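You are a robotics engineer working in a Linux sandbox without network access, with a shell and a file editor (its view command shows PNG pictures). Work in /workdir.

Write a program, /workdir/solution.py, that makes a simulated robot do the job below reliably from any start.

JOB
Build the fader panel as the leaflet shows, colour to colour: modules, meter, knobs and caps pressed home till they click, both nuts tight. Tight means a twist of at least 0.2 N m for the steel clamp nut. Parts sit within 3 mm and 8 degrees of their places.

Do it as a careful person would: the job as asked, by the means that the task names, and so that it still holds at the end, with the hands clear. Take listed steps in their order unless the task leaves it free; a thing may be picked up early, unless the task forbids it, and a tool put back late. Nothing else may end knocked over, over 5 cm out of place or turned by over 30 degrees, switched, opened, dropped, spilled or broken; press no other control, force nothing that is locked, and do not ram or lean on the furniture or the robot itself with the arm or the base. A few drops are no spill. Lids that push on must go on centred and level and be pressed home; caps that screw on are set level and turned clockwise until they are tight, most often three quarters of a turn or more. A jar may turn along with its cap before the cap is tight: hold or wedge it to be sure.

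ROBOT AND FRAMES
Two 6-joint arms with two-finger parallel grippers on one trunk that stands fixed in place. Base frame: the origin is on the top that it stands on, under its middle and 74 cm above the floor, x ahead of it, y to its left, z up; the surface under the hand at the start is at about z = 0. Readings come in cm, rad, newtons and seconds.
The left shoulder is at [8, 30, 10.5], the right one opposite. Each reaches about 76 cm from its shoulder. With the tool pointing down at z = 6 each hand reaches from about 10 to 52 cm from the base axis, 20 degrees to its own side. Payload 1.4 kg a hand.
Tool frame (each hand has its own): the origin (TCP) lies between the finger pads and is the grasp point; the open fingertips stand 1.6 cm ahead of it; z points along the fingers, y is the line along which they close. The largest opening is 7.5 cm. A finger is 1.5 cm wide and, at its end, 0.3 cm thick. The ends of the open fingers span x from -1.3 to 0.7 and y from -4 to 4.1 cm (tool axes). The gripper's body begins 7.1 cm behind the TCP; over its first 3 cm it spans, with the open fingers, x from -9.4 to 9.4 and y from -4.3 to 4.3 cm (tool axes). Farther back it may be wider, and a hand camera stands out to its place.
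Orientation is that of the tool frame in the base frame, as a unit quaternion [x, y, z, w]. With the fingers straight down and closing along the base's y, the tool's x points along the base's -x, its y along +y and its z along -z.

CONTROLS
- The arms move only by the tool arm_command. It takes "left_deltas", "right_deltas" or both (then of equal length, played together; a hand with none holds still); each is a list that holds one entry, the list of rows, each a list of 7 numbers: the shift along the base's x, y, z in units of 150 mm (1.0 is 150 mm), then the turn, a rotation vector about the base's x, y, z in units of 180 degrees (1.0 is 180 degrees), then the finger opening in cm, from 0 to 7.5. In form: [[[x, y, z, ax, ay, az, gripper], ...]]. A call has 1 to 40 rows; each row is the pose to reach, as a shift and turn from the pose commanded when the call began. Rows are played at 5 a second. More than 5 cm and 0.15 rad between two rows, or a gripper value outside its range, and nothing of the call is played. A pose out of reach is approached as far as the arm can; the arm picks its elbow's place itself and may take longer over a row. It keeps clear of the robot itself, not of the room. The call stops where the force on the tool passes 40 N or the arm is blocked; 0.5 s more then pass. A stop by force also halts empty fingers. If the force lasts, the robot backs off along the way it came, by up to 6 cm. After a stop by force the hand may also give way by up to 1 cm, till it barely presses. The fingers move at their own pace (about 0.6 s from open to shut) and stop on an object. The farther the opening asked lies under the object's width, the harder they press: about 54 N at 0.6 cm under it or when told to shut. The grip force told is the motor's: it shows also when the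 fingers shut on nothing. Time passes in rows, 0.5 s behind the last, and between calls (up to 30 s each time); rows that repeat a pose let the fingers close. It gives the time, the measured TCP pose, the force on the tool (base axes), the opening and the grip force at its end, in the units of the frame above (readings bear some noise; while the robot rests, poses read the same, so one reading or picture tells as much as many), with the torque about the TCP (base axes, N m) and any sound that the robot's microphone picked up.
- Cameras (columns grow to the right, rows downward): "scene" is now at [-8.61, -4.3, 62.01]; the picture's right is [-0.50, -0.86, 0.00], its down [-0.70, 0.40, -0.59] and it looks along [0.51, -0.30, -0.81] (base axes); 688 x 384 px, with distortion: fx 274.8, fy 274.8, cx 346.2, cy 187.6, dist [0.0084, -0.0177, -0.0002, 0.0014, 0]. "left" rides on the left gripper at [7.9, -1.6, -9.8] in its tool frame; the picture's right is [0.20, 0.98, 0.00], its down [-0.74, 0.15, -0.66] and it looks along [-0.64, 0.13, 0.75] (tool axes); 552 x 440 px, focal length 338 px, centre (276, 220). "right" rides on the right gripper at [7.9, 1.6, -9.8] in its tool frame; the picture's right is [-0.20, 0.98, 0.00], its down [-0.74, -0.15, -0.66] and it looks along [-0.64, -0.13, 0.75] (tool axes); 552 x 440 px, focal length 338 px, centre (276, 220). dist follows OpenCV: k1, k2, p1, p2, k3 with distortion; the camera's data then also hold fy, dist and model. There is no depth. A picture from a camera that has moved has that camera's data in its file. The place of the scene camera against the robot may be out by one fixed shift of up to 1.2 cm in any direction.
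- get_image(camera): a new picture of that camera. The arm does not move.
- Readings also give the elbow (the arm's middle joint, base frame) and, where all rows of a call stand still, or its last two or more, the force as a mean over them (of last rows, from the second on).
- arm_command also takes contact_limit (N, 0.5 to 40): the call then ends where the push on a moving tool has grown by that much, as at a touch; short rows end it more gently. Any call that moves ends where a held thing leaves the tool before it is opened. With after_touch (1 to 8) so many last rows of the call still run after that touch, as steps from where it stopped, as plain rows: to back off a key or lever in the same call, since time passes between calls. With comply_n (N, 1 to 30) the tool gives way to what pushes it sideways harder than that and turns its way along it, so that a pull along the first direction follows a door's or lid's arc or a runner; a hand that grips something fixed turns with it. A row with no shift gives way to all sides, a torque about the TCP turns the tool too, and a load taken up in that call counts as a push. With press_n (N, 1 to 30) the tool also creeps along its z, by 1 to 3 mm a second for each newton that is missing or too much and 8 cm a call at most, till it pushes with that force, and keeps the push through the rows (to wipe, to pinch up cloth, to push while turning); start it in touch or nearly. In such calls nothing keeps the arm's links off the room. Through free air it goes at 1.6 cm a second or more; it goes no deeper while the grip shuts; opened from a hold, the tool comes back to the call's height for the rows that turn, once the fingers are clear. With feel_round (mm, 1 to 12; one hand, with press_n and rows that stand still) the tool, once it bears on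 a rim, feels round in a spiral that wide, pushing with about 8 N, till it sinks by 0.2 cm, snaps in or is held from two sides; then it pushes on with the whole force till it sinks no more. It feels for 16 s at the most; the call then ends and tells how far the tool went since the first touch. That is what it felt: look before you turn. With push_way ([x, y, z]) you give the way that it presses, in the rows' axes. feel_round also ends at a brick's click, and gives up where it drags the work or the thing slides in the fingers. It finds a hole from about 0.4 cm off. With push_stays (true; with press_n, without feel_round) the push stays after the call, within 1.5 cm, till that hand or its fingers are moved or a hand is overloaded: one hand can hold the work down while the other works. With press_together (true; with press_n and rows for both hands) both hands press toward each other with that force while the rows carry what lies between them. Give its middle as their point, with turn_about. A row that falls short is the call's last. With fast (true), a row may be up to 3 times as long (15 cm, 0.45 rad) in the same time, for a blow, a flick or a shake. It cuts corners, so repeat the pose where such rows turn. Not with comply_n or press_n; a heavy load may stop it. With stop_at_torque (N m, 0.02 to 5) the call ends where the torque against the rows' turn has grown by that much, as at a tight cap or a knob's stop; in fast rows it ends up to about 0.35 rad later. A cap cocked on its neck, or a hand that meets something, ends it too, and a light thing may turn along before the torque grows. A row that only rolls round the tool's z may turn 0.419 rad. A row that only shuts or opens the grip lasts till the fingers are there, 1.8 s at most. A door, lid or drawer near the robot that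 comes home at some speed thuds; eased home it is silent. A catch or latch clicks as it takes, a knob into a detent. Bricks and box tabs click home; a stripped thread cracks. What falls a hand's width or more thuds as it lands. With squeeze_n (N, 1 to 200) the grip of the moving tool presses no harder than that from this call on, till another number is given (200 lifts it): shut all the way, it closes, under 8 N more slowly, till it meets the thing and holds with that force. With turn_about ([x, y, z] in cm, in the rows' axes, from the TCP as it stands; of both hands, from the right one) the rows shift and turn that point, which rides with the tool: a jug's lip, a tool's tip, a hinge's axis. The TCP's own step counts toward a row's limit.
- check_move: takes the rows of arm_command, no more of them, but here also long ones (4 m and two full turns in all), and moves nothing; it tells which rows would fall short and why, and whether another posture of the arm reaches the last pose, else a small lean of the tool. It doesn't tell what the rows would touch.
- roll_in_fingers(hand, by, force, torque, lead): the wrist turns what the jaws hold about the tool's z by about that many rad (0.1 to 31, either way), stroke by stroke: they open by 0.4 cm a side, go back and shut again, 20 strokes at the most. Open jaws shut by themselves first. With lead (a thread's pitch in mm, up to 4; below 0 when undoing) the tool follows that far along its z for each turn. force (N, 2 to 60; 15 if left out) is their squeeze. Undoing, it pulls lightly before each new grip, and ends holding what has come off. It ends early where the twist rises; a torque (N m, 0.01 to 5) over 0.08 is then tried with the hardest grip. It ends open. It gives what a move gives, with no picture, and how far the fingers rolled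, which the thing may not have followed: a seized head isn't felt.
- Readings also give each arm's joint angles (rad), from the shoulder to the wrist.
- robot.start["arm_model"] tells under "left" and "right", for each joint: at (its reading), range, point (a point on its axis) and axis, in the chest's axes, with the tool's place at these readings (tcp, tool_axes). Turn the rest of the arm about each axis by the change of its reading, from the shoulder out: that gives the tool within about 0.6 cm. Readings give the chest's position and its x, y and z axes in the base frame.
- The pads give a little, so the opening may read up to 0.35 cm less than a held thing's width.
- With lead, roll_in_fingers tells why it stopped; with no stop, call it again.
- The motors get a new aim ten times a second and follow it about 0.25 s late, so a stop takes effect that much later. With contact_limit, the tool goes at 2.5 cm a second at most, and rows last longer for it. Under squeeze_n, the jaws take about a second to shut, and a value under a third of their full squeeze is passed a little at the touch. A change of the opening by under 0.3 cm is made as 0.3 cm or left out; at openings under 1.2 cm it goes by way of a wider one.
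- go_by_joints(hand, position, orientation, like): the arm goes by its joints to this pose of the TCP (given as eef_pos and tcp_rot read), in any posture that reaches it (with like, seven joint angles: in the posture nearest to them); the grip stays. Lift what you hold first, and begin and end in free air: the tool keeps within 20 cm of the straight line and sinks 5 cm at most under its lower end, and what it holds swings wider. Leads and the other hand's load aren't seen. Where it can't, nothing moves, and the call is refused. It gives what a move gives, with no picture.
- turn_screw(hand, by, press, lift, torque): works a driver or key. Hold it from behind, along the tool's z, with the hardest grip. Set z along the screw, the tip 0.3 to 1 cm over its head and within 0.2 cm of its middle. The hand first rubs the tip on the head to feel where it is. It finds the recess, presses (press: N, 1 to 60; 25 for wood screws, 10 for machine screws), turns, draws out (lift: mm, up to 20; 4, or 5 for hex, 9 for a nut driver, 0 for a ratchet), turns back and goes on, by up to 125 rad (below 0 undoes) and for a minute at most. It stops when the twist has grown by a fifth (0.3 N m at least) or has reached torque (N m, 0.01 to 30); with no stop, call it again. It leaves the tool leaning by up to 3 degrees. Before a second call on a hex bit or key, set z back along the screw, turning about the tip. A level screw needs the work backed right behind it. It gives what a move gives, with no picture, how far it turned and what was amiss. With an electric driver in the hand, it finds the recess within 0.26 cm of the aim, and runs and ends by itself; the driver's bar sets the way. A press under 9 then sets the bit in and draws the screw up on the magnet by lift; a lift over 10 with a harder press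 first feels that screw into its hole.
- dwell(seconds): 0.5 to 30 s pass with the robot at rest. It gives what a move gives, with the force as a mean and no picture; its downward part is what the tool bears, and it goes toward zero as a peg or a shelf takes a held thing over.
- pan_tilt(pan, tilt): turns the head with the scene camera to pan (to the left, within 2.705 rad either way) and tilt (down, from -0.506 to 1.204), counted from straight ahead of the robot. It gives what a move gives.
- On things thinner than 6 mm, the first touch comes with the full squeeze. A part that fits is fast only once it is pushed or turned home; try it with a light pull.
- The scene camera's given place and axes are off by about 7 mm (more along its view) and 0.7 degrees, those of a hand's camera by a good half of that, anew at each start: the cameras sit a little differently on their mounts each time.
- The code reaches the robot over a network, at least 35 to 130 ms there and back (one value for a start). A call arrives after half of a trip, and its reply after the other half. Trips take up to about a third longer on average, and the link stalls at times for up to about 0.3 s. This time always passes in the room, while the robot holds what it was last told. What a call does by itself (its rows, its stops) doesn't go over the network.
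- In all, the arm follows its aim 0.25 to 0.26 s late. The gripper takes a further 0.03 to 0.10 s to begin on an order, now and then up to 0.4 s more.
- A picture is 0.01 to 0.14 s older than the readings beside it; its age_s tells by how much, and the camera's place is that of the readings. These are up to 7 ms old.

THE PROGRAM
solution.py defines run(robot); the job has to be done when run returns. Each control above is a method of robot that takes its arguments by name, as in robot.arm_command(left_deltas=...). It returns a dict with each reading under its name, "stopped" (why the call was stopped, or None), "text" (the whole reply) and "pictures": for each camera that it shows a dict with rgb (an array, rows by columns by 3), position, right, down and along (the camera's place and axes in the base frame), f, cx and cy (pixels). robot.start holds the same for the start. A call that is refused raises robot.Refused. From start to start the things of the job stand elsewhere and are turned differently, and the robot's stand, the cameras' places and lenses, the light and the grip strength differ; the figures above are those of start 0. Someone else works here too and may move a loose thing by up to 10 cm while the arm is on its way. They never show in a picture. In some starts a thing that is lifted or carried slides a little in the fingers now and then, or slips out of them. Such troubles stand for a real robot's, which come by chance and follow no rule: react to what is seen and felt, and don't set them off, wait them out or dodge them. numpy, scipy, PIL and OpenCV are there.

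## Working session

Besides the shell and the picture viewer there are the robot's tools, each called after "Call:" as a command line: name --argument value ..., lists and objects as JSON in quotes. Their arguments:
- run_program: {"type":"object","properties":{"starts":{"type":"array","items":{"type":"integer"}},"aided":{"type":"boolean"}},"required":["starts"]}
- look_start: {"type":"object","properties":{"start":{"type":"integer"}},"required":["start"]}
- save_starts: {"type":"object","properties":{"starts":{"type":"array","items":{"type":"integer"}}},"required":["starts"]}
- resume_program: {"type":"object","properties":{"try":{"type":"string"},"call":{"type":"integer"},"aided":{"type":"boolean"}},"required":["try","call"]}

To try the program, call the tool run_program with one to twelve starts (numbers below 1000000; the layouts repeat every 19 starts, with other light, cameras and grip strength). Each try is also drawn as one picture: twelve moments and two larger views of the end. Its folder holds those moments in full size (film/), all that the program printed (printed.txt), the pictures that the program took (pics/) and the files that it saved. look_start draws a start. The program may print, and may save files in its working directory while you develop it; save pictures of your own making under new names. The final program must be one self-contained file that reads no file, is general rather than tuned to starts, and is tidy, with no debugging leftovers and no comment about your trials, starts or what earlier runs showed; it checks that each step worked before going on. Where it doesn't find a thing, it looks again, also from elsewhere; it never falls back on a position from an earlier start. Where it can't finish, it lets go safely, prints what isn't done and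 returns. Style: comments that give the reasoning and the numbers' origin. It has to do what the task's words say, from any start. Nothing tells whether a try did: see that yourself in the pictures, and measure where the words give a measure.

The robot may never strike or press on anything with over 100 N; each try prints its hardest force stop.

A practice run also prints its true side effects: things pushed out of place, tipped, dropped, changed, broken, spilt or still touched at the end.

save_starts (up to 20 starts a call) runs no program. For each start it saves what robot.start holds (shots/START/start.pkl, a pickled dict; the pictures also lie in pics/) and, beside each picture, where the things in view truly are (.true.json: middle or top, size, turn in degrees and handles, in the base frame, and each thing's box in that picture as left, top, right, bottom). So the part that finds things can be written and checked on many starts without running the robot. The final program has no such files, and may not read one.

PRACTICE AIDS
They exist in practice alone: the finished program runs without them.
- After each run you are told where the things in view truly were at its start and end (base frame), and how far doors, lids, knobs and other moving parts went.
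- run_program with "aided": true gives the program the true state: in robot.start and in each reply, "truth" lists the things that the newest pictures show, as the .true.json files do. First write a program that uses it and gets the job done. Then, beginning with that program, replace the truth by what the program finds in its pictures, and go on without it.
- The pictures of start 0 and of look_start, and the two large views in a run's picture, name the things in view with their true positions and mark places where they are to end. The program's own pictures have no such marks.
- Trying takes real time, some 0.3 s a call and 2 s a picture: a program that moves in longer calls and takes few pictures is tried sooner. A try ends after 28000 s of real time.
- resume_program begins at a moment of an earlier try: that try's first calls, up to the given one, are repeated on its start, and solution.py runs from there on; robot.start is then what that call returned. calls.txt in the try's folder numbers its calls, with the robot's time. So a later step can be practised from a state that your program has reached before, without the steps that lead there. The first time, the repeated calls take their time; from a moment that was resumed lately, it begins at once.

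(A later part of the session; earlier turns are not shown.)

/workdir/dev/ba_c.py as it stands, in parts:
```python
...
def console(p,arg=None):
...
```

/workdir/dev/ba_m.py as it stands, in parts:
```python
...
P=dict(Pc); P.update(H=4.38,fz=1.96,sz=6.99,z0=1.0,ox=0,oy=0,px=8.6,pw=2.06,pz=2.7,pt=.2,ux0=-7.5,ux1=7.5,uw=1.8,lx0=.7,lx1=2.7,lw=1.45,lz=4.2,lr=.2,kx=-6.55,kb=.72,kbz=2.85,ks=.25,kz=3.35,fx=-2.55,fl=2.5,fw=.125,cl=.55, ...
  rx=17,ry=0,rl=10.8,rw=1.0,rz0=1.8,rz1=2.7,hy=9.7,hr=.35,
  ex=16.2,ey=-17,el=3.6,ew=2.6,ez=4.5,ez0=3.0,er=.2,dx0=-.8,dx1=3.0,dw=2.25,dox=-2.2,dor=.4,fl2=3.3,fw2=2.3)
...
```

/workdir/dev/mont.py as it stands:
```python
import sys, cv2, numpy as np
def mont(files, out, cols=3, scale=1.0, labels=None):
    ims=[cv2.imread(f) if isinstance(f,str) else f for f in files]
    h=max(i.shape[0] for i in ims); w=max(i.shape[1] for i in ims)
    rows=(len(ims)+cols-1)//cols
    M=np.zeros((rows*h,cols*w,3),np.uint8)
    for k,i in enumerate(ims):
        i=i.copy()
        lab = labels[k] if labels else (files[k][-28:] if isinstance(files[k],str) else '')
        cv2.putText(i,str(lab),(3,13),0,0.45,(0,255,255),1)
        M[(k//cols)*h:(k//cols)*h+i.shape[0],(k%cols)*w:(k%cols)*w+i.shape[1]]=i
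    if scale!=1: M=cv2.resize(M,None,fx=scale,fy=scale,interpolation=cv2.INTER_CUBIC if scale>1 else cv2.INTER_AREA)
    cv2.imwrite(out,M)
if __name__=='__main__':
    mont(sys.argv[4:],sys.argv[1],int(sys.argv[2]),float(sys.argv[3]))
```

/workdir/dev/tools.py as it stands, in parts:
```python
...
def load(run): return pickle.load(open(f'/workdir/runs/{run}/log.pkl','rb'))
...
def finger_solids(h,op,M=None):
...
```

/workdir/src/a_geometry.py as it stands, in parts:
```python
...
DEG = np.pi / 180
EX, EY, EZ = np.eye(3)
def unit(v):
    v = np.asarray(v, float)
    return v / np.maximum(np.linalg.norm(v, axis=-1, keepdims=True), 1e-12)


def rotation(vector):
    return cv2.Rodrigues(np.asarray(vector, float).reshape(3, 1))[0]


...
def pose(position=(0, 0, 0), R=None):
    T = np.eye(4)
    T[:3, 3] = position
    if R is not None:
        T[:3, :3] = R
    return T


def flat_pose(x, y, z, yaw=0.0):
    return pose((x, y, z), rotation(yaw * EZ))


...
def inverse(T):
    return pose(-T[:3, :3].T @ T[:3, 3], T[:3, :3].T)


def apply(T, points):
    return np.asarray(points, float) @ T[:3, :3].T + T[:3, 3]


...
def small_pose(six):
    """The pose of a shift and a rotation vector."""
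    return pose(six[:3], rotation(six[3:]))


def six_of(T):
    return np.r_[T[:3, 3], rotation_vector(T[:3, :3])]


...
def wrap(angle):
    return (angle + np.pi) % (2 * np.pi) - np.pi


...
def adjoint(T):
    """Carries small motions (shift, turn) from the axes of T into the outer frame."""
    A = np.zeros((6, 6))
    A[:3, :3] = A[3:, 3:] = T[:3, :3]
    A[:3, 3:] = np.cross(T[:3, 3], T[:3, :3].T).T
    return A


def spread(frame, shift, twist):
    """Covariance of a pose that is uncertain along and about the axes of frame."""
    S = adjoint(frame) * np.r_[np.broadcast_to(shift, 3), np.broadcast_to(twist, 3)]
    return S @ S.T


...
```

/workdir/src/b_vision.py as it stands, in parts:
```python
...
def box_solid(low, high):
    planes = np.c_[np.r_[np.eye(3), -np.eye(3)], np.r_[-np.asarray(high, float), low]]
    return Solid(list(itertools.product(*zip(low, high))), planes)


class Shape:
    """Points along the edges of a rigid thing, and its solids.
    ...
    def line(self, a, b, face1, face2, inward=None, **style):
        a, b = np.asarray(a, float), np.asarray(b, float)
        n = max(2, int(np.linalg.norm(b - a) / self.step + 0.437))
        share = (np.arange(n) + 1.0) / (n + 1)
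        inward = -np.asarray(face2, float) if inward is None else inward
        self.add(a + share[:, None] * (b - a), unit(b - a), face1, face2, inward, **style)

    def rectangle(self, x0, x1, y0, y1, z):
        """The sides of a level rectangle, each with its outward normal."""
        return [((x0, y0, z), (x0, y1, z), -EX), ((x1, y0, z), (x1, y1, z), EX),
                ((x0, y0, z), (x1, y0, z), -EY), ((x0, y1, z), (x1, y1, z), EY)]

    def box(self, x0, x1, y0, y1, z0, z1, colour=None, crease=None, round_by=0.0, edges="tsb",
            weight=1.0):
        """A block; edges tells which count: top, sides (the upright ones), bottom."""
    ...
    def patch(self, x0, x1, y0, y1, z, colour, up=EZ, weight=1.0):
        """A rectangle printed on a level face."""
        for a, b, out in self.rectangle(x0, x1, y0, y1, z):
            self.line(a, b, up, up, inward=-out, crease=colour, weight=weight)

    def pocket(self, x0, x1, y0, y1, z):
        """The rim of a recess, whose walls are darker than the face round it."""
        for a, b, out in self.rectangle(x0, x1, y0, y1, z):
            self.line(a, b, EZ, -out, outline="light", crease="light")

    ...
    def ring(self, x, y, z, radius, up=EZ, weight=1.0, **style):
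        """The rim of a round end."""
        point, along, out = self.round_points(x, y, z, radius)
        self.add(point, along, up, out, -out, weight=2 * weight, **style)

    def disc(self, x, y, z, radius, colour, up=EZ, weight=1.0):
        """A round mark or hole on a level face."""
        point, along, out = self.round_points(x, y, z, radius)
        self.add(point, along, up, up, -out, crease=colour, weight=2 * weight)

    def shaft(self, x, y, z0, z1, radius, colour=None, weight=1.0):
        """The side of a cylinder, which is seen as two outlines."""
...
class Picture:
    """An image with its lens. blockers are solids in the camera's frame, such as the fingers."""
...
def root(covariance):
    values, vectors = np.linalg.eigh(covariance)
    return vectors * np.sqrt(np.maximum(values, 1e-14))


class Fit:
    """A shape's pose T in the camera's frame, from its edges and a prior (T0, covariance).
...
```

```bash
cd /workdir; cat dev/ba_c.py; cat dev/ba_m.py; cat dev/armfit2.py; cat dev/armfit.py; cat dev/ba_f.py; python3 -c "
import sys; sys.path[:0]=['dev','src']
import pickle
for f in ('console','scene'):
    d=pickle.load(open(f'dev/{f}.pkl','rb')); P=d[0] if isinstance(d,(tuple,list)) else d.get('P',d); print({k:round(v,3) for k,v in P.items()})
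"
```

```text
from tools import *
from mont import mont
P={'H': 4.47, 'bx1': 7.97, 'bx0': -7.1, 'bw': 1.86, 'pitch': 4.2, 'gx0': -0.59, 'gx1': 5.44, 'gw': 0.39, 'fz': 1.98, 'cx1': 10.61,'cx0':-9.95, 'cy1': 11.17, 'cy0': -17.29, 'sx': 8.74, 'sy': 9.71, 'sz': 7.08,'sr':.3, 'mx0': -4.87, 'mx1': 1.79, 'my0': -15.68, 'my1': -10.96, 'tx0': -9.61, 'tx1': -8.43, 'tw': 1.67,'tz':0,'z0':1.0}
COL=('red','yellow','blue','green')
def console(p,arg=None):
    S=Shape(.5); H=p['H']
    S.box(p['cx0'],p['cx1'],p['cy0'],p['cy1'],p['z0'],H,edges='tsb'); S.solids=[]
    ys=[p['cy1']]
    for i in range(4):
        y=(1.5-i)*p['pitch']; S.pocket(p['bx0'],p['bx1'],y-p['bw'],y+p['bw'],H); ys+=[y+p['bw'],y-p['bw']]
        S.patch(p['gx0'],p['gx1'],y-p['gw'],y+p['gw'],p['fz'],'light',weight=.5)
        S.patch(p['tx0'],p['tx1'],y-p['tw'],y+p['tw'],H+p['tz'],COL[i])
    ys.append(p['cy0'])
    for a,b in zip(ys[1::2],ys[::2]): S.solids.append(box_solid((p['cx0'],a,p['z0']),(p['cx1'],b,H)))
    for a,b in ((p['cx0'],p['bx0']),(p['bx1'],p['cx1'])): S.solids.append(box_solid((a,p['cy0'],p['z0']),(b,p['cy1'],H)))
    S.pocket(p['mx0'],p['mx1'],p['my0'],p['my1'],H)
    for s in (1,-1): S.shaft(p['sx'],s*p['sy'],H,p['sz']-.1,p['sr'],weight=.5)
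    return S
def observations(runs):
    obs=[]
    for run in runs:
        D=load(run); s=run.split('start')[1]
        import json; bar=json.load(open(f'/workdir/shots/{s}/pics/000_scene.true.json'))['things'][0]['centre']
        C=flat_pose(bar[0]-17,bar[1],0)
        for i,l in enumerate(D['log']):
            h=l['cam']
            if l['tag'] not in ('cal','') and 'module' not in l['tag'] and 'meter' not in l['tag']: continue
            pic=Picture(l['pic']); pic.blockers=finger_solids(h,l['read'][h+'_opening'])
            T0=inverse(pic.given)@C; tool=inverse(mount(h))
            cov=spread(tool,.45,2.2*DEG)
            obs.append(dict(pic=pic,T0=T0,cov=cov,run=run,h=h,i=i,C=C,read=l['read'],min=.45))
    return obs
if __name__=='__main__':
    obs=observations(['004_start2','005_start11','005_start5','005_start10','005_start0'])
    obs=[o for o in obs if len(Edges(o['pic'],console(P),o['T0']))>150]
    t=time.time(); S=console(P)
    for key in sorted({(o['run'],o['h']) for o in obs}):
        oo=[o for o in obs if (o['run'],o['h'])==key]
        F=[Fit(o['pic'],S,o['T0'],o['cov']) for o in oo]
        print(key,' '.join('%.2f'%f.support for f in F))
        for o,f in zip(oo,F): o['T']=f.T
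    print('t/fit',(time.time()-t)/len(obs))
    P=bundle(console,P,[k for k in P if k not in('pitch','H','sx','tz')],obs,rounds=5)
    pickle.dump((P,[(o['run'],o['i'],o['T'],o['fit'].support,o['fit'].information) for o in obs]),open('/workdir/dev/console.pkl','wb'))
    mont([cv2.rotate(draw(o['pic'],console(P),o['T'],s=1.2),cv2.ROTATE_180) for o in obs[5::31]][:6],'/workdir/view/a.png',3,1,labels='abcdef')
from tools import *
from mont import mont
import ba_c, json
Pc,R=pickle.load(open('/workdir/dev/console.pkl','rb'))
P=dict(Pc); P.update(H=4.38,fz=1.96,sz=6.99,z0=1.0,ox=0,oy=0,px=8.6,pw=2.06,pz=2.7,pt=.2,ux0=-7.5,ux1=7.5,uw=1.8,lx0=.7,lx1=2.7,lw=1.45,lz=4.2,lr=.2,kx=-6.55,kb=.72,kbz=2.85,ks=.25,kz=3.35,fx=-2.55,fl=2.5,fw=.125,cl=.55,cw=.35,cz=2.95,gx=5.35,wr=.55,wz=2.85,
  rx=17,ry=0,rl=10.8,rw=1.0,rz0=1.8,rz1=2.7,hy=9.7,hr=.35,
  ex=16.2,ey=-17,el=3.6,ew=2.6,ez=4.5,ez0=3.0,er=.2,dx0=-.8,dx1=3.0,dw=2.25,dox=-2.2,dor=.4,fl2=3.3,fw2=2.3)
def module(p,c):
    S=Shape(.4); z=p['pz']
    S.box(-p['px'],p['px'],-p['pw'],p['pw'],z-p['pt'],z,colour='light',edges='t')
    S.box(p['ux0'],p['ux1'],-p['uw'],p['uw'],0,z-p['pt'],edges='sb',weight=.5)
    S.box(p['lx0'],p['lx1'],-p['lw'],p['lw'],z-p['lr'],p['lz'],colour=c,round_by=p['lr'],edges='ts')
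    for a,b,o in S.rectangle(p['lx0'],p['lx1'],-p['lw'],p['lw'],z): S.line(a,b,o,o,inward=EZ,crease=c,weight=.3)
    S.box(p['kx']-p['kb'],p['kx']+p['kb'],-p['kb'],p['kb'],z,p['kbz'],colour='dark',edges='tb')
    S.box(p['kx']-p['ks'],p['kx']+p['ks'],-p['ks'],p['ks'],p['kbz'],p['kz'],colour=c,edges='tsb')
    S.patch(p['fx']-p['fl'],p['fx']+p['fl'],-p['fw'],p['fw'],z,'dark')
    S.box(p['fx']-p['cl'],p['fx']+p['cl'],-p['cw'],p['cw'],z,p['cz'],colour='dark',edges='tb')
    S.solids.append(box_solid((p['fx']-.45,-.15,z),(p['fx']+.45,.15,3.5)))
    S.ring(p['gx'],0,p['wz'],p['wr']); S.shaft(p['gx'],0,p['wz'],3.6,.3,weight=.2)
    return S
def bar(p):
    S=Shape(.5); S.box(-p['rw'],p['rw'],-p['rl'],p['rl'],p['rz0'],p['rz1'],edges='tsb')
    S.step=.2
    for s in (1,-1): S.disc(0,s*p['hy'],p['rz1'],p['hr'],'dark')
    return S
def meter(p):
    S=Shape(.4); S.box(-p['el'],p['el'],-p['ew'],p['ew'],p['ez0'],p['ez'],round_by=p['er'])
    S.box(-p['fl2'],p['fl2'],-p['fw2'],p['fw2'],1,p['ez0'],edges='sb')
    S.patch(p['dx0'],p['dx1'],-p['dw'],p['dw'],p['ez'],'light'); S.step=.2; S.disc(p['dox'],0,p['ez'],p['dor'],'light'); return S
def scene(p,arg):
    L=[ba_c.console(p),bar(p).moved(pose((p['rx']+p['ox'],p['ry']+p['oy'],0)))]
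    for c,y in (('red',-23),('yellow',-31),('green',17),('blue',25)):
        if c not in arg: L.append(module(p,c).moved(pose((p['ox'],y+p['oy'],1))))
    if 'meter' not in arg: L.append(meter(p).moved(pose((p['ex']+p['ox'],p['ey']+p['oy'],0))))
    return Shape.joined(L)
def truth(run):
    D=load(run); T={}
    for t in D['start'].get('truth',[]): T[t['name']]=t
    return T
if __name__=='__main__':
    obs=ba_c.observations(['004_start2','005_start11','005_start5','005_start10','005_start0','006_start17','006_start6','006_start13'])
    skip={'2':(),'11':('meter',),'5':('yellow',),'10':(),'0':('meter',),'17':(),'6':(),'13':('meter',)}
    known={(r[0],r[1]):r[2] for r in R if r[3]>.7}
    for o in obs:
        o['arg']=skip[o['run'].split('start')[1]]; o['min']=.4
        if (o['run'],o['i']) in known: o['T']=known[o['run'],o['i']]@pose((0,0,.09))
    obs=[o for o in obs if ('T' in o or not o['run'].startswith('005')) and len(Edges(o['pic'],scene(P,o['arg']),o['T0']))>200]
    print(len(obs))
    free=[k for k in P if k not in('sx','tz','sz','z0','rx','ry','pt')]
    P=bundle(scene,P,free,obs,rounds=6,prior=.15)
    for o in obs:
        if o['fit'].support<.6: o['T']=None
    P=bundle(scene,P,free,obs,rounds=4,prior=.15)
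    pickle.dump((P,[(o['run'],o['i'],o['T'],o['fit'].support,o['fit'].information) for o in obs]),open('/workdir/dev/scene.pkl','wb'))
    print([(o['run'][9:],o['i'],round(o['fit'].support,2)) for o in obs if not o['run'].startswith('005')])
    sel=[o for o in obs if (o['run'][9:],o['i']) in (('2',2),('2',16),('17',22),('2',15))]
    mont([cv2.rotate(draw(o['pic'],scene(P,o['arg']),o['T'],s=1.8),cv2.ROTATE_180)[200:] for o in sel],'/workdir/view/a.png',2,1,labels='abcdef')
from armfit import *
out=pickle.load(open('/workdir/dev/armdata.pkl','rb'))
def torque(K,q):
    T,A,P=K.fk(q,True); pts=[(P[1]+P[2])/2,(P[2]+P[3])/2,P[3],P[4],T[:3,3]-11*T[:3,2]]; m=[1.4,1.0,.45,.4,.9]; first=[1,2,3,4,5]
    return np.array([sum(mm*9.81*A[j]@np.cross(p-P[j],-EZ)/100 for p,mm,f in zip(pts,m,first) if f>=j) for j in range(6)])
def fit(K,C,rows,h,use):
    for r in rows: r['tau']=torque(K,r['q'])
    def model(x,r):
        q=r['q']+x[:6]*DEG+use[1]*x[18:24]*r['tau']*DEG+use[2]*x[24:30]*np.sign(r['dq'])*DEG+use[3]*x[30:36]*np.tanh(r['tau']/.05)*DEG
        return small_pose(use[0]*x[12:18]*[1,1,1,DEG,DEG,DEG])@K.fk(q)
    def raw(x):
        o=[]
        for r in rows:
            Tc=r['Tc'].copy(); Tc[:3,3]*=1+x[36]/100
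            M=mount(h)@small_pose(x[6:12]*[1,1,1,DEG,DEG,DEG]); o.append(gap(model(x,r),C@inverse(Tc)@inverse(M))*[1,1,1,1/DEG,1/DEG,1/DEG])
        return np.array(o)
    pr=np.r_[[3]*6,[.3]*3,[.3]*3,[.3,.3,.3,.3,.3,.3],[1]*6,[.5]*6,[.5]*6,1]
    s=least_squares(lambda x:np.r_[(raw(x)/[.03,.03,.03,.1,.1,.1]).ravel(),x/pr],np.zeros(37),loss='soft_l1',f_scale=2)
    return s.x,raw(s.x)
if __name__=='__main__':
  np.set_printoptions(precision=2)
  for (run,h),(K,C,rows,_) in out.items():
    if len(rows)<14: continue
    print(run,h,len(rows))
    for use in ((0,0,0,0),(1,0,0,0),(1,1,0,0),(1,1,1,0),(1,1,1,1)):
        x,r=fit(K,C,rows,h,use); print('  ',use,r.std(0))
    print('   off',x[:6],'mount',x[6:12],'base',x[12:18],'\n   flex',x[18:24],'lash',x[24:30],'glash',x[30:36],'scale',x[36].round(2))
from tools import *
from kin import Kin
from scipy.optimize import least_squares
import json
def data():
    P,R=pickle.load(open('/workdir/dev/console.pkl','rb')); out={}
    for run in sorted({r[0] for r in R}):
        D=load(run); s=run.split('start')[1]; bar=json.load(open(f'/workdir/shots/{s}/pics/000_scene.true.json'))['things'][0]['centre']; C=flat_pose(bar[0]-17,bar[1],0)
        for h in ('right','left'):
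            K=Kin(D['start'],h); rows=[]
            idx=[i for i,l in enumerate(D['log']) if l['cam']==h]
            if not idx: continue
            giv={i:Picture(D['log'][i]['pic']).given for i in idx}
            q={i:np.array(D['log'][i]['read'][h+'_joint angles'])[[0,1,3,4,5,6]] for i in idx}
            # given = shift * fk(q) * mount
            f=lambda x:np.concatenate([gap(shifted(K.fk(q[i])@mount(h)@small_pose(x[:6]),x[6:]),giv[i])*[1,1,1,20,20,20] for i in idx])
            g=least_squares(f,np.zeros(9)); x=g.x
            qq={}
            for i in idx:
                T=shifted(giv[i],-x[6:])@inverse(mount(h)@small_pose(x[:6])); qq[i]=least_squares(lambda v:gap(K.fk(v),T)*[1,1,1,20,20,20],q[i]).x
            for r in R:
                if r[0]==run and r[1] in idx and r[3]>.7:
                    i=r[1]; rows.append(dict(q=qq[i],dq=qq[i]-qq.get(i-1,qq[i]),Tc=r[2],info=r[4],F=D['log'][i]['read']))
            out[run,h]=(K,C,rows,x)
    return out
if __name__=='__main__':
    out=data(); pickle.dump(out,open('/workdir/dev/armdata.pkl','wb'))
    for k,(K,C,rows,x) in out.items(): print(k,len(rows),x)
from tools import *
from mont import mont
P=dict(x0=.68,zt=1.42,to=.27,ky=.72,kz=-1.3,sy=2.36,sz=-4.9,x1=-.25,x2=-5.3,y2=.28,ny=.34,ty=.0,rz=-6.35,rx=.68,qz=-7.17,qx=.3,by=2.36)
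def build(p,arg):
    h,op=arg; S=Shape(.25); m=1 if h=='right' else -1; x0=p['x0']
    for s in (1,-1):
        V=lambda x,y,z:(x,s*(op/2+y),z)
        o=s*EY
        def L(a,b,n1,n2): S.line(V(*a),V(*b),unit(n1),unit(n2))
        L((x0,p['to'],p['zt']),(x0,p['ky'],p['kz']),EX,o+.2*EZ-.4*EX)
        L((x0,p['ky'],p['kz']),(x0,p['sy'],p['sz']),EX,o+.5*EZ-.4*EX)
        L((x0,p['sy'],p['sz']),(x0,p['by'],-6.2),EX,o-.4*EX)
        if s*m<0 or op>4: L((p['x1'],p['ty'],p['zt']),(p['x2'],p['y2'],-4),-o,-EX+EZ)
        if s*m<0 or op>4: L((x0,p['ty'],p['zt']),(p['x1'],p['ty'],p['zt']),-o,EZ)
        if s*m>0 and op<2.2: L((x0,p['ty'],p['zt']),(x0,p['ny'],-5.2),EX,-o)
    if op>4: S.line((p['rx'],-m*(op/2-.9),p['rz']),(p['rx'],-m*(op/2-3.0),p['rz']),EX,EZ)
    if op>6: S.line((p['qx'],m*.2,p['qz']),(p['qx'],m*3.6,p['qz']),EX,EZ)
    return S
obs=[]
def add(d,h,op):
    T0=inverse(mount(h)); obs.append(dict(pic=Picture(d),T0=T0,cov=spread(np.eye(4),.25,.3*DEG),arg=(h,round(op,2)),min=.3))
for s in range(19):
    st=pickle.load(open(f'/workdir/shots/{s}/start.pkl','rb'))
    for h in ('right','left'): add(st['pictures'][h],h,st[h+'_opening'])
for r in (0,5,10,11):
    for l in load(f'005_start{r}')['log']:
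        if l['tag'] in('g5','g3','g1.8','g7.5'): add(l['pic'],l['cam'],l['read'][l['cam']+'_opening'])
P=bundle(build,P,list(P),obs,rounds=7)
for o in obs: o['T']=None
P=bundle(build,P,list(P),obs,rounds=5)
E=np.array([np.r_[(inverse(o['T'])[:3,3]-inverse(o['T0'])[:3,3]),gap(inverse(o['T0']),inverse(o['T']))[3:]/DEG,o['fit'].support] for o in obs]); print(E[:38].mean(0),E[:38].std(0)); print(E[38:54])
mont([draw(o['pic'],build(P,o['arg']),o['T'],s=1.3)[160:] for o in (obs[4],obs[7],obs[39],obs[44])],'/workdir/view/a.png',2,1,labels='abcd')
{'H': 4.47, 'bx1': np.float64(7.996), 'bx0': np.float64(-7.14), 'bw': np.float64(1.869), 'pitch': 4.2, 'gx0': np.float64(-0.593), 'gx1': np.float64(5.444), 'gw': np.float64(0.417), 'fz': np.float64(2.055), 'cx1': np.float64(10.625), 'cx0': np.float64(-9.76), 'cy1': np.float64(11.192), 'cy0': np.float64(-17.186), 'sx': 8.74, 'sy': np.float64(9.695), 'sz': np.float64(7.08), 'sr': np.float64(0.29), 'mx0': np.float64(-4.939), 'mx1': np.float64(1.786), 'my0': np.float64(-15.66), 'my1': np.float64(-10.927), 'tx0': np.float64(-9.543), 'tx1': np.float64(-8.424), 'tw': np.float64(1.71), 'tz': 0, 'z0': np.float64(1.092)}
{'H': np.float64(4.368), 'bx1': np.float64(8.003), 'bx0': np.float64(-7.131), 'bw': np.float64(1.869), 'pitch': np.float64(4.199), 'gx0': np.float64(-0.584), 'gx1': np.float64(5.451), 'gw': np.float64(0.417), 'fz': np.float64(1.952), 'cx1': np.float64(10.63), 'cx0': np.float64(-9.752), 'cy1': np.float64(11.188), 'cy0': np.float64(-17.186), 'sx': 8.74, 'sy': np.float64(9.695), 'sz': 6.99, 'sr': np.float64(0.295), 'mx0': np.float64(-4.934), 'mx1': np.float64(1.798), 'my0': np.float64(-15.66), 'my1': np.float64(-10.926), 'tx0': np.float64(-9.534), 'tx1': np.float64(-8.415), 'tw': np.float64(1.709), 'tz': 0, 'z0': 1.0, 'ox': np.float64(-0.061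), 'oy': np.float64(-0.002), 'px': np.float64(8.594), 'pw': np.float64(2.039), 'pz': np.float64(2.676), 'pt': 0.2, 'ux0': np.float64(-7.467), 'ux1': np.float64(7.431), 'uw': np.float64(1.776), 'lx0': np.float64(0.631), 'lx1': np.float64(2.551), 'lw': np.float64(1.274), 'lz': np.float64(4.164), 'lr': np.float64(0.054), 'kx': np.float64(-6.711), 'kb': np.float64(0.715), 'kbz': np.float64(2.752), 'ks': np.float64(0.24), 'kz': np.float64(3.436), 'fx': np.float64(-2.581), 'fl': np.float64(2.561), 'fw': np.float64(0.165), 'cl': np.float64(0.723), 'cw': np.float64(0.399), 'cz': np.float64(2.708), 'gx': np.float64(5.299), 'wr': np.float64(0.553), 'wz': np.float64(2.875), 'rx': 17, 'ry': 0, 'rl': np.float64(10.785), 'rw': np.float64(0.999), 'rz0': np.float64(1.828), 'rz1': np.float64(2.685), 'hy': np.float64(9.7), 'hr': np.float64(0.339), 'ex': np.float64(16.209), 'ey': np.float64(-17.009), 'el': np.float64(3.601), 'ew': np.float64(2.579), 'ez': np.float64(4.494), 'ez0': np.float64(2.912), 'er': np.float64(0.19), 'dx0': np.float64(-0.904), 'dx1': np.float64(2.891), 'dw': np.float64(2.207), 'dox': np.float64(-2.099), 'dor': np.float64(0.359), 'fl2': np.float64(3.26), 'fw2': np.float64(2.261)}
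```

```bash
cd /workdir; cat dev/crops.py; cat dev/mont.py; python3 - <<'EOF'
import pickle
for s in (6,13,17):
    D=pickle.load(open(f'runs/006_start{s}/log.pkl','rb'))
    print(s,[(i,l['tag']) for i,l in enumerate(D['log'])])
print(D['start']['truth'][2])
print(D['start']['truth'][1])
EOF
```

```text
import sys,pickle,cv2,numpy as np
sys.path.insert(0,'/workdir/dev')
from mont import mont
ims=[];labs=[];mods=[];ml=[]
for run in ('006_start13','006_start17','006_start6'):
    D=pickle.load(open(f'/workdir/runs/{run}/log.pkl','rb')); T={t['name']:t for t in D['start']['truth']}
    for i,l in enumerate(D['log']):
        if l['tag'] not in T: continue
        p=l['pic']; q=np.array([p['right'],p['down'],p['along']])@(np.array(T[l['tag']]['centre'])-p['position']); u=(q[:2]/q[2]*p['f']+[276,220]).astype(int)
        im=cv2.copyMakeBorder(np.ascontiguousarray(p['rgb'][...,::-1]),70,70,70,70,0)
        if 'module' in l['tag'] or 'meter' in l['tag']:
            mods.append(cv2.rotate(np.ascontiguousarray(p['rgb'][...,::-1]),cv2.ROTATE_180)); ml.append(run[9:]+' %d'%i)
        else:
            c=im[u[1]:u[1]+140,u[0]:u[0]+140]
            if c.shape[:2]==(140,140): ims.append(cv2.rotate(c,cv2.ROTATE_180)); labs.append(run[9:]+' %d'%i)
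print(len(ims),len(mods))
mont(ims,'/workdir/view/a.png',12,1.15,labs)
mont([m[120:] for m in mods[6:18]],'/workdir/view/b.png',3,1.15,ml[6:18])
import sys, cv2, numpy as np
def mont(files, out, cols=3, scale=1.0, labels=None):
    ims=[cv2.imread(f) if isinstance(f,str) else f for f in files]
    h=max(i.shape[0] for i in ims); w=max(i.shape[1] for i in ims)
    rows=(len(ims)+cols-1)//cols
    M=np.zeros((rows*h,cols*w,3),np.uint8)
    for k,i in enumerate(ims):
        i=i.copy()
        lab = labels[k] if labels else (files[k][-28:] if isinstance(files[k],str) else '')
        cv2.putText(i,str(lab),(3,13),0,0.45,(0,255,255),1)
        M[(k//cols)*h:(k//cols)*h+i.shape[0],(k%cols)*w:(k%cols)*w+i.shape[1]]=i
    if scale!=1: M=cv2.resize(M,None,fx=scale,fy=scale,interpolation=cv2.INTER_CUBIC if scale>1 else cv2.INTER_AREA)
    cv2.imwrite(out,M)
if __name__=='__main__':
    mont(sys.argv[4:],sys.argv[1],int(sys.argv[2]),float(sys.argv[3]))
6 [(0, 'blue gain knob'), (1, 'blue gain knob'), (2, 'blue gain knob'), (3, 'blue gain knob'), (4, 'blue gain knob'), (5, 'blue gain knob'), (6, 'yellow gain knob'), (7, 'yellow fader cap'), (8, 'yellow fader cap'), (9, 'yellow fader cap'), (10, 'yellow fader cap'), (11, 'yellow fader cap'), (12, 'yellow fader cap'), (13, 'red square keycap'), (14, 'red square keycap'), (15, 'red square keycap'), (16, 'red channel module'), (17, 'red channel module'), (18, 'red channel module'), (19, 'red channel module'), (20, 'red channel module'), (21, 'red channel module'), (22, 'red channel module'), (23, 'needle meter'), (24, 'needle meter'), (25, 'needle meter'), (26, 'needle meter'), (27, 'needle meter'), (28, 'needle meter'), (29, 'grip0'), (30, 'grip45'), (31, 'grip90'), (32, 'grip135')]
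13 [(0, 'yellow fader cap'), (1, 'yellow fader cap'), (2, 'yellow fader cap'), (3, 'yellow fader cap'), (4, 'blue square keycap'), (5, 'blue square keycap'), (6, 'blue square keycap'), (7, 'blue square keycap'), (8, 'blue square keycap'), (9, 'blue square keycap'), (10, 'blue square keycap'), (11, 'yellow gain knob'), (12, 'yellow gain knob'), (13, 'yellow gain knob'), (14, 'yellow gain knob'), (15, 'yellow gain knob'), (16, 'yellow gain knob'), (17, 'yellow fader cap'), (18, 'yellow fader cap'), (19, 'yellow fader cap'), (20, 'yellow fader cap'), (21, 'red square keycap'), (22, 'red square keycap'), (23, 'red square keycap'), (24, 'red channel module'), (25, 'red channel module'), (26, 'red channel module'), (27, 'red channel module'), (28, 'red channel module'), (29, 'red channel module'), (30, 'red channel module'), (31, 'grip0'), (32, 'grip45'), (33, 'grip90'), (34, 'grip135')]
17 [(0, 'red square keycap'), (1, 'red square keycap'), (2, 'red square keycap'), (3, 'red square keycap'), (4, 'red square keycap'), (5, 'red square keycap'), (6, 'yellow gain knob'), (7, 'yellow gain knob'), (8, 'yellow gain knob'), (9, 'yellow gain knob'), (10, 'yellow gain knob'), (11, 'yellow gain knob'), (12, 'yellow fader cap'), (13, 'yellow fader cap'), (14, 'yellow fader cap'), (15, 'yellow fader cap'), (16, 'red square keycap'), (17, 'red square keycap'), (18, 'red square keycap'), (19, 'red square keycap'), (20, 'red square keycap'), (21, 'red square keycap'), (22, 'red channel module'), (23, 'red channel module'), (24, 'red channel module'), (25, 'red channel module'), (26, 'red channel module'), (27, 'red channel module'), (28, 'needle meter'), (29, 'needle meter'), (30, 'needle meter'), (31, 'needle meter'), (32, 'needle meter'), (33, 'needle meter'), (34, 'grip0'), (35, 'grip45'),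 (36, 'grip90'), (37, 'grip135')]
{'name': 'red gain knob', 'centre': [22.4, -50.6, 1.9], 'size': [1.6, 1.6, 1.7], 'yaw': -32.0, 'tilt': 0, 'foot_top_z': [1.0, 2.7]}
{'name': 'red channel module', 'centre': [29.5, -31.5, 3.1], 'size': [4.1, 17.2, 4.2], 'yaw': -90.0, 'tilt': 0, 'foot_top_z': [1.0, 5.2]}
```

```bash
cd /workdir; sed -i 's/mont(ims,.*$/ims=[i[25:115,25:115] for i in ims]; mont([cv2.resize(i,None,fx=1.7,fy=1.7,interpolation=cv2.INTER_CUBIC) for i in ims],"\/workdir\/view\/a.png",11,1,labs)/' dev/crops.py; python3 dev/crops.py
```

```text
17 32
```

View /workdir/view/a.png

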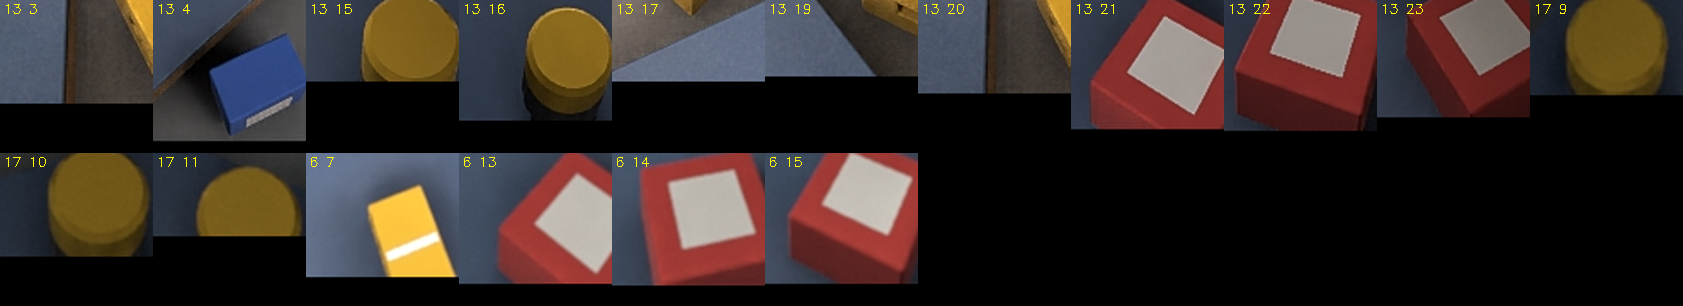

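```bash
cd /workdir; cat > src/c_models.py <<'EOF'
from b_vision import *

# ---------------------------------------------------------------------------
# The things of the job. Sizes are triangulated from hand camera pictures.
# Each frame has its origin in the middle of the thing's underside, z up.
# ---------------------------------------------------------------------------

COLOURS = ("red", "yellow", "blue", "green")  # the bays, from left (+y) to right
MAT = 1.0  # top of the parts board over the table
DECK = 4.37  # top of the console over the table
BAY_FLOOR = 1.95
BAY_Y = {colour: (1.5 - i) * 4.2 for i, colour in enumerate(COLOURS)}
PLATE = 2.68  # top of a module's face plate
POST_X = {"knob": 5.3, "fader": -2.58, "key": -6.7}
STUD_X, STUD_Y, STUD_TOP = 8.3, 9.7, 7.0
METER_X, METER_Y = -2.0, -13.3


def console_shape():
    """Origin on the table under the middle of the four bays; the studs are towards +x."""
    s = Shape(0.5)
    s.box(-10.19, 10.19, -17.19, 11.19, MAT, DECK)
    s.solids = [box_solid((x0, -17.19, MAT), (x1, 11.19, DECK)) for x0, x1 in ((-10.19, -7.57), (7.57, 10.19))]
    walls = [11.19]
    for colour, y in BAY_Y.items():
        s.pocket(-7.57, 7.57, y - 1.87, y + 1.87, DECK)
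        s.patch(-1.02, 5.02, y - 0.42, y + 0.42, BAY_FLOOR, "light", weight=0.5)
        s.patch(-9.97, -8.85, y - 1.71, y + 1.71, DECK, colour)
        walls += [y + 1.87, y - 1.87]
    walls.append(-17.19)
    s.solids += [box_solid((-10.19, a, MAT), (10.19, b, DECK)) for a, b in zip(walls[1::2], walls[::2])]
    s.pocket(METER_X - 3.37, METER_X + 3.37, METER_Y - 2.37, METER_Y + 2.37, DECK)
    for side in (1, -1):
        s.shaft(STUD_X, side * STUD_Y, DECK, STUD_TOP - 0.1, 0.295, weight=0.5)
    return s


def module_shape(colour):
    s = Shape(0.4)
    s.box(-8.6, 8.6, -2.04, 2.04, PLATE - 0.2, PLATE, colour="light", edges="t")
    s.box(-7.45, 7.45, -1.78, 1.78, 0, PLATE - 0.2, edges="sb", weight=0.5)
    s.box(0.63, 2.55, -1.275, 1.275, PLATE - 0.05, 4.165, colour=colour, round_by=0.05, edges="ts")
    for a, b, out in s.rectangle(0.63, 2.55, -1.275, 1.275, PLATE):
        s.line(a, b, out, out, inward=EZ, crease=colour, weight=0.3)
    x = POST_X["key"]
    s.box(x - 0.715, x + 0.715, -0.715, 0.715, PLATE, 2.75, colour="dark", edges="tb")
    s.box(x - 0.24, x + 0.24, -0.24, 0.24, 2.75, 3.435, colour=colour)
    x = POST_X["fader"]
    s.patch(x - 2.56, x + 2.56, -0.165, 0.165, PLATE, "dark")
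    s.patch(x - 0.72, x + 0.72, -0.4, 0.4, PLATE + 0.03, "dark")
    s.solids.append(box_solid((x - 0.45, -0.15, PLATE), (x + 0.45, 0.15, 3.5)))
    s.ring(POST_X["knob"], 0, 2.875, 0.553)
    s.shaft(POST_X["knob"], 0, 2.875, 3.6, 0.3, weight=0.2)
    return s


def meter_shape():
    s = Shape(0.4)
    s.box(-3.6, 3.6, -2.58, 2.58, 1.91, 3.49, round_by=0.19)
    s.box(-3.26, 3.26, -2.26, 2.26, 0, 1.91, edges="sb")
    s.patch(-0.9, 2.89, -2.207, 2.207, 3.49, "light")
    s.step = 0.2
    s.disc(-2.1, 0, 3.49, 0.36, "light")
    return s


def bar_shape():
    s = Shape(0.5)
    s.box(-1.0, 1.0, -10.79, 10.79, 0, 0.88)
    s.step = 0.2
    for side in (1, -1):
        s.disc(0, side * STUD_Y, 0.88, 0.34, "dark")
    return s
EOF
cat > src/d_arm.py <<'EOF'
from c_models import *

# ---------------------------------------------------------------------------
# An arm: where it truly is, and how to get it to a pose in spite of friction.
# ---------------------------------------------------------------------------

OPEN = 7.5
TIP = 1.4  # the fingertips' place along the tool's z


class Chain:
    """The arm's joints, from robot.start["arm_model"]."""

    MOVING = [0, 1, 3, 4, 5, 6]  # the third of the seven readings is a dummy

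    def __init__(self, start, hand):
        model = start["arm_model"][hand]
        chest = pose(start["chest position"], np.array(start["chest axes"]).T)
        self.at, self.range = (np.array(model[k])[self.MOVING] for k in ("at", "range"))
        self.points = apply(chest, np.array(model["point"])[self.MOVING])
        self.axes = unit(np.array(model["axis"])[self.MOVING] @ chest[:3, :3].T)
        axes = Rotation.from_matrix(np.array(model["tool_axes"]).T).as_matrix()
        self.tool = chest @ pose(model["tcp"], axes)
        # With these readings the upper arm stands upright and the rest points along +x.
        self.square = np.array([0, 0, np.pi / 2, 0, np.pi / 2, 0])
        tool, axes, points = self.frames(self.square)
        self.sign = np.sign([axes[0, 2], axes[1, 1], axes[2, 1], axes[3, 1], axes[4, 2], axes[5, 0]])
        self.foot = points[0]
        wrist = np.array([points[4, 0], points[0, 1], points[5, 2]])
        self.wrist_in_tool = apply(inverse(tool), wrist)
        self.tool_axes = tool[:3, :3]
        # The arm's plane as complex numbers: outward + 1j * upward.
        plane = [complex(p[0] - self.foot[0], p[2]) for p in (*points[1:4], wrist)]
        self.shoulder, self.links = plane[0], np.diff(plane)

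    def frames(self, q):
        """The tool's pose, and each joint's axis and a point on it."""
        R, t = np.eye(3), np.zeros(3)
        axes, points = np.empty((6, 3)), np.empty((6, 3))
        for j, angle in enumerate(np.asarray(q) - self.at):
            axes[j], points[j] = R @ self.axes[j], R @ self.points[j] + t
            R = R @ rotation(self.axes[j] * angle)
            t = points[j] - R @ self.points[j]
        return pose(t, R) @ self.tool, axes, points

    def forward(self, q):
        return self.frames(q)[0]

    def jacobian(self, q, point=None):
        """Shift of a point (the TCP if none is given) and turn, per rad of each joint."""
        T, axes, points = self.frames(q)
        return np.r_[np.cross(axes, (T[:3, 3] if point is None else point) - points).T, axes.T]

    def solve(self, T):
        """Joint angles (elbow up) for a tool pose, or None if the arm is too short."""
        w = apply(T, self.wrist_in_tool) - self.foot
        heading = np.arctan2(w[1], w[0])
        R = rotation(-heading * EZ) @ T[:3, :3] @ self.tool_axes.T
        pitch = np.arctan2(-R[2, 0], R[0, 0])
        swing = np.arcsin(np.clip(R[1, 0], -1, 1))
        roll = np.arctan2(-R[1, 2], R[1, 1])
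        upper, fore, hand = self.links
        span = complex(np.hypot(w[0], w[1]), w[2] + self.foot[2]) - self.shoulder - hand * np.exp(-1j * pitch)
        bend = (abs(span) ** 2 - abs(upper) ** 2 - abs(fore) ** 2) / (2 * abs(upper) * abs(fore))
        if abs(bend) >= 1:
            return None
        elbow = np.arccos(bend) + np.angle(fore / upper)
        lift = np.angle((upper + fore * np.exp(-1j * elbow)) / span)
        return self.square + self.sign * [heading, lift, elbow, wrap(pitch - lift - elbow), swing, roll]

    def weight_torque(self, q):
        """Rough torque (N m) of the arm's own weight on each joint; it only scales the sag."""
        T, axes, p = self.frames(q)
        centres = np.array([(p[1] + p[2]) / 2, (p[2] + p[3]) / 2, p[3], p[4], apply(T, -11 * EZ)])
        weights = np.triu(np.tile([13.7, 9.8, 4.4, 3.9, 8.8], (6, 1)), -1)
        levers = weights @ centres - weights.sum(1)[:, None] * p
        return (axes[:, 1] * levers[:, 0] - axes[:, 0] * levers[:, 1]) / 100


class Calibration:
    """What lies between the joint readings and the true poses of tool and camera.

    A state is (readings, the side of its backlash that each joint is on).
    """

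    ZERO, FOOT, SAG, LASH, MOUNT = (slice(k, k + 6) for k in range(0, 30, 6))
    # Usual values and their spread. The task gives 2 to 6 degrees for the tool and about
    # 4 mm for the camera; sag (rad per N m) and backlash are from pictures of the console.
    USUAL = np.r_[np.zeros(12), np.array([0, 0, 0, 0.4, 0.7, 0]) * DEG,
                  np.array([0.15, 0.04, 0.02, 0.05, 0.08, 0.09]) * DEG, np.zeros(6)]
    SPREAD = np.r_[np.array([1.5, 1.5, 1.5, 2.5, 2.5, 2.5]) * DEG, 1.0, 1.0, 0.6, np.full(3, 0.25 * DEG),
                   np.array([0.001, 0.05, 0.08, 0.3, 0.3, 0.1]) * DEG, np.full(6, 0.05 * DEG),
                   np.full(3, 0.3), np.full(3, 0.3 * DEG)]
    # The right camera in its tool frame; the left one is its mirror image.
    RIGHT_MOUNT = small_pose(np.array([7.87, 1.623, -9.853, -0.5154, -0.6319, 1.6895]))

    def __init__(self, chain, hand):
        self.chain = chain
        self.design = self.RIGHT_MOUNT
        if hand == "left":
            self.design = np.diag([1, -1, 1, 1]) @ self.design @ np.diag([-1, 1, 1, 1])
        self.value, self.covariance = self.USUAL.copy(), np.diag(self.SPREAD ** 2)
        self.sightings = []

    @property
    def mount(self):
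        return self.design @ small_pose(self.value[self.MOUNT])

    def slack(self, q, side):
        """True joint angles less their readings."""
        v = self.value
        return v[self.ZERO] + v[self.SAG] * self.chain.weight_torque(q) - v[self.LASH] * side

    def tool(self, q, side=0.0):
        return small_pose(self.value[self.FOOT]) @ self.chain.forward(q + self.slack(q, side))

    def true_joints(self, T):
        return self.chain.solve(inverse(small_pose(self.value[self.FOOT])) @ T)

    def readings(self, T):
        """The joint readings with which the tool truly is at T, or None."""
        q = self.true_joints(T)
        return None if q is None else q - self.slack(q - self.value[self.ZERO], 0.0)

    def expect(self, state, place):
        """A thing's pose in the camera, its change with each parameter, and its scatter.

        A state of None stands for a thing that is at that place in the tool's frame.
        """
        if state is None:
            J = np.c_[np.zeros((6, 24)), -np.eye(6)]
            return inverse(self.mount) @ place, J, spread(inverse(self.mount), 0.06, 0.25 * DEG)
        q, side = state
        back = inverse(self.tool(q, side) @ self.mount)
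        joints = -adjoint(back @ small_pose(self.value[self.FOOT])) @ self.chain.jacobian(
            q + self.slack(q, side), np.zeros(3))
        J = np.c_[joints, -adjoint(back), joints * self.chain.weight_torque(q), -joints * side, -np.eye(6)]
        # The readings come in steps of 0.1 degrees.
        scatter = joints @ joints.T * (0.06 * DEG) ** 2 + spread(np.eye(4), 0.02, 0.03 * DEG)
        return back @ place, J, scatter

    def prior(self, state, place):
        T, J, scatter = self.expect(state, place)
        return T, J @ self.covariance @ J.T + scatter

    def learn(self, state, place, fit):
        """Adds a sighting of a thing whose place is known, and solves for all of them anew."""
        self.sightings.append((state, place, fit.T, np.linalg.inv(fit.information + 1e-3 * np.eye(6))))
        del self.sightings[12:-40]
        for _ in range(3 if len(self.sightings) < 8 else 1):
            H, g = np.diag(self.SPREAD ** -2), (self.USUAL - self.value) / self.SPREAD ** 2
            for state, place, seen, blur in self.sightings:
                T, J, scatter = self.expect(state, place)
                miss, W = six_of(seen @ inverse(T)), np.linalg.inv(scatter + blur)
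                if seen is not fit.T:
                    W = W / max(1.0, miss @ W @ miss / 20)
                H, g = H + J.T @ W @ J, g + J.T @ W @ miss
            self.covariance = np.linalg.inv(H)
            self.value = self.value + self.covariance @ g
EOF
cat > dev/step2.py <<'EOF'
from tools import *
from d_arm import *
import sys
S=console_shape()
for run in sys.argv[1:]:
    D=load(run); K=Chain(D['start'],'right'); C=Calibration(K,'right')
    c=np.array(D['start']['truth'][0]['centre']); W=flat_pose(c[0]-16.5,c[1],0)
    L=[l for l in D['log'] if l['pic'] is not None]; rows=[]; T=None
    for l in L:
        q=np.array(l['read']['right_joint angles'])[K.MOVING]
        pic=Picture(l['pic']); pic.blockers=finger_solids('right',7.5)
        T0,cov=C.prior((q,0.),W)
        f=Fit(pic,S,T0,cov); k=0
        while f.support<.65 and k<10:
            k+=1; g=Fit(pic,S,T0,cov,start=small_pose(root(cov)@np.random.randn(6))@T0); f=max(f,g,key=lambda f:f.support)
        if not rows: C.learn((q,0.),W,f)
        qt=C.readings(W@inverse(f.T)@inverse(C.mount))
        rows.append((l['cmd'],q,qt,f.support))
    for c,q,qt,s in rows: print(f"{1000*(c-rows[0][0])[0]:4.0f}",np.rint(1000*(q-rows[0][1])).astype(int),np.round(1000*(qt-rows[0][2]),1),round(s,2))
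EOF
cd dev; python3 step2.py 008_start5
```

```text
   0 [0 0 0 0 0 0] [0. 0. 0. 0. 0. 0.] 0.97
   4 [ 0  0 12 -2  2  7] [ 0.1 -0.2 11.3 -0.9  1.7  5.7] 0.97
   8 [ 2  0 18 -4  4  8] [ 0.2 -0.6 17.2 -2.7  3.6  7.4] 0.97
  12 [ 6  0 19 -2 12 14] [ 0.4 -0.7 18.2 -2.6 12.1 13.1] 0.96
  16 [ 6  0 23 -2 14 19] [ 0.2 -0.9 22.5 -2.6 14.9 18.4] 0.97
  20 [ 7  0 26  0 19 19] [ 0.6 -1.  25.8 -2.5 19.  18.8] 0.96
  24 [13  2 32  3 21 22] [ 6.1 -1.3 31.6  0.5 21.8 21.4] 0.96
  28 [16  2 33  7 25 24] [ 9.5 -0.9 32.   3.4 24.5 23.4] 0.96
  24 [16  2 33  7 26 28] [ 9.5 -1.  32.3  3.8 26.4 27.8] 0.96
  20 [14  2 33  7 25 28] [ 9.3 -0.9 32.2  3.9 26.  27.7] 0.97
  16 [11  0 33  5 25 28] [ 9.  -1.1 32.4  3.7 25.7 27.6] 0.97
  12 [11  0 33  3 25 28] [ 9.1 -1.4 32.7  3.3 25.8 27.6] 0.97
   8 [ 9  0 32  3 23 28] [ 7.5 -1.1 32.   2.8 25.2 27.3] 0.97
   4 [ 6  0 32  0 23 26] [ 4.8 -1.4 31.9  0.1 25.  26.9] 0.96
   0 [ 2  0 25  0 19 19] [ 0.8 -1.1 23.7 -0.1 22.  18.8] 0.96
  -4 [-1 -1 21 -6 14 19] [-2.7 -2.6 21.6 -5.2 17.2 18.9] 0.97
  -8 [ -7  -8  21 -14  11   8] [ -8.2  -9.6  20.6 -12.2  13.7   9.1] 0.97
 -12 [ -8 -12  14 -16   9   8] [ -9.6 -12.5  13.9 -14.8  11.5   8.1] 0.96
 -16 [-15 -14   9 -18   4   5] [-15.5 -13.9   8.9 -16.3   6.6   5.5] 0.97
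 -20 [-19 -21   7 -23   0   0] [-19.2 -21.1   7.1 -21.2   2.1  -0.7] 0.97
 -24 [-24 -26   5 -28  -5  -2] [-25.1 -25.9   4.6 -26.3  -2.5  -2.3] 0.97
 -28 [-26 -27  -2 -30  -7  -9] [-26.1 -26.9  -1.9 -28.6  -4.5  -8.1] 0.97
 -24 [-26 -31  -2 -34  -7  -9] [-26.2 -31.5  -2.9 -32.5  -4.5  -9. ] 0.97
 -20 [-24 -31  -2 -34  -7  -9] [-26.1 -31.7  -2.9 -32.6  -4.3  -8.8] 0.97
 -16 [-22 -31  -2 -34  -5  -9] [-25.8 -32.   -2.8 -32.6  -3.7  -8.5] 0.97
 -12 [-19 -31  -2 -34  -3  -7] [-25.2 -32.2  -2.5 -32.7  -2.9  -8. ] 0.97
  -8 [-17 -31  -2 -28  -3  -7] [-23.8 -31.6  -3.2 -28.2  -3.1  -8. ] 0.97
  -4 [-15 -31  11 -28  -3  -2] [-21.9 -32.3   8.6 -27.8  -3.   -2.4] 0.97
   0 [-12 -29  11 -21   0  -2] [-18.  -32.2   8.5 -20.5  -0.4  -2.3] 0.97
   4 [ -7 -31  14 -20   4   7] [-12.6 -32.3  13.5 -19.9   3.5   6.5] 0.97
   8 [ -3 -29  16 -14   7   8] [ -8.8 -32.   14.3 -14.5   7.3   7.7] 0.97
  12 [  2 -29  23 -14  11  10] [ -5.  -32.1  21.2 -14.   11.2   9.1] 0.97
  13 [  2 -27  23  -9  16  17] [ -3.8 -30.1  21.8 -10.6  15.6  16.7] 0.97
  14 [  2 -27  23  -9  14  17] [ -4.  -30.   22.  -10.5  15.1  16.5] 0.97
  15 [  4 -27  25  -9  18  17] [ -1.7 -30.3  22.7  -9.8  17.4  17. ] 0.97
  16 [  6 -27  25  -7  19  19] [  0.  -30.   22.7  -7.8  19.   17.9] 0.97
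  17 [  7 -27  25  -7  19  19] [  0.3 -30.2  23.5  -8.1  19.2  17.8] 0.97
  18 [  7 -19  25  -2  18  19] [  0.3 -21.9  23.6  -3.3  19.   17.7] 0.96
  -2 [  0 -19  25  -4  16  17] [ -0.5 -21.7  23.4  -3.1  17.7  17. ] 0.96
  -3 [  0 -21  23  -7  16  17] [ -0.7 -21.8  23.2  -5.3  17.6  16.9] 0.96
  -4 [ -1 -21  23  -7  16  17] [ -2.7 -21.8  22.7  -5.9  17.7  16.9] 0.97
  -5 [ -1 -21  23  -7  16  17] [ -2.8 -21.9  22.1  -6.   17.7  16.8] 0.97
  -6 [ -5 -21  23 -11  12  15] [ -6.7 -21.7  21.6  -9.9  14.9  16.3] 0.96
  -7 [ -7 -21  21 -13  12  15] [ -6.8 -21.9  21.4 -10.6  14.5  16.3] 0.97
  -8 [ -7 -21  18 -11  12  15] [ -7.  -21.7  17.1 -10.2  14.2  16.3] 0.97
  -9 [ -7 -21  18 -16   9  10] [ -7.5 -21.7  16.9 -14.7  11.1  11. ] 0.97
 -10 [ -8 -21  18 -16   9   8] [ -8.6 -21.8  16.5 -15.5  10.6   9. ] 0.97
  30 [25 -8 33  5 28 31] [ 18.1 -12.3  33.    3.1  28.3  30.5] 0.97
 -30 [-28 -36  -2 -32   0   0] [-28.8 -36.2  -3.3 -29.6   1.5   0. ] 0.97
  30 [ 20 -10  35   5  26  29] [ 13.  -14.3  34.7   2.8  26.9  28.8] 0.96
 -30 [-28 -29 -10 -28  -9  -9] [-27.7 -29.3 -10.9 -26.9  -6.8  -8.2] 0.97
  30 [ 21 -12  39   3  30  29] [ 13.9 -15.   37.4   0.6  30.7  28.6] 0.96
 -30 [-28 -29  -5 -32  -5 -11] [-27.7 -30.1  -5.7 -30.3  -2.9  -9.5] 0.97
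```

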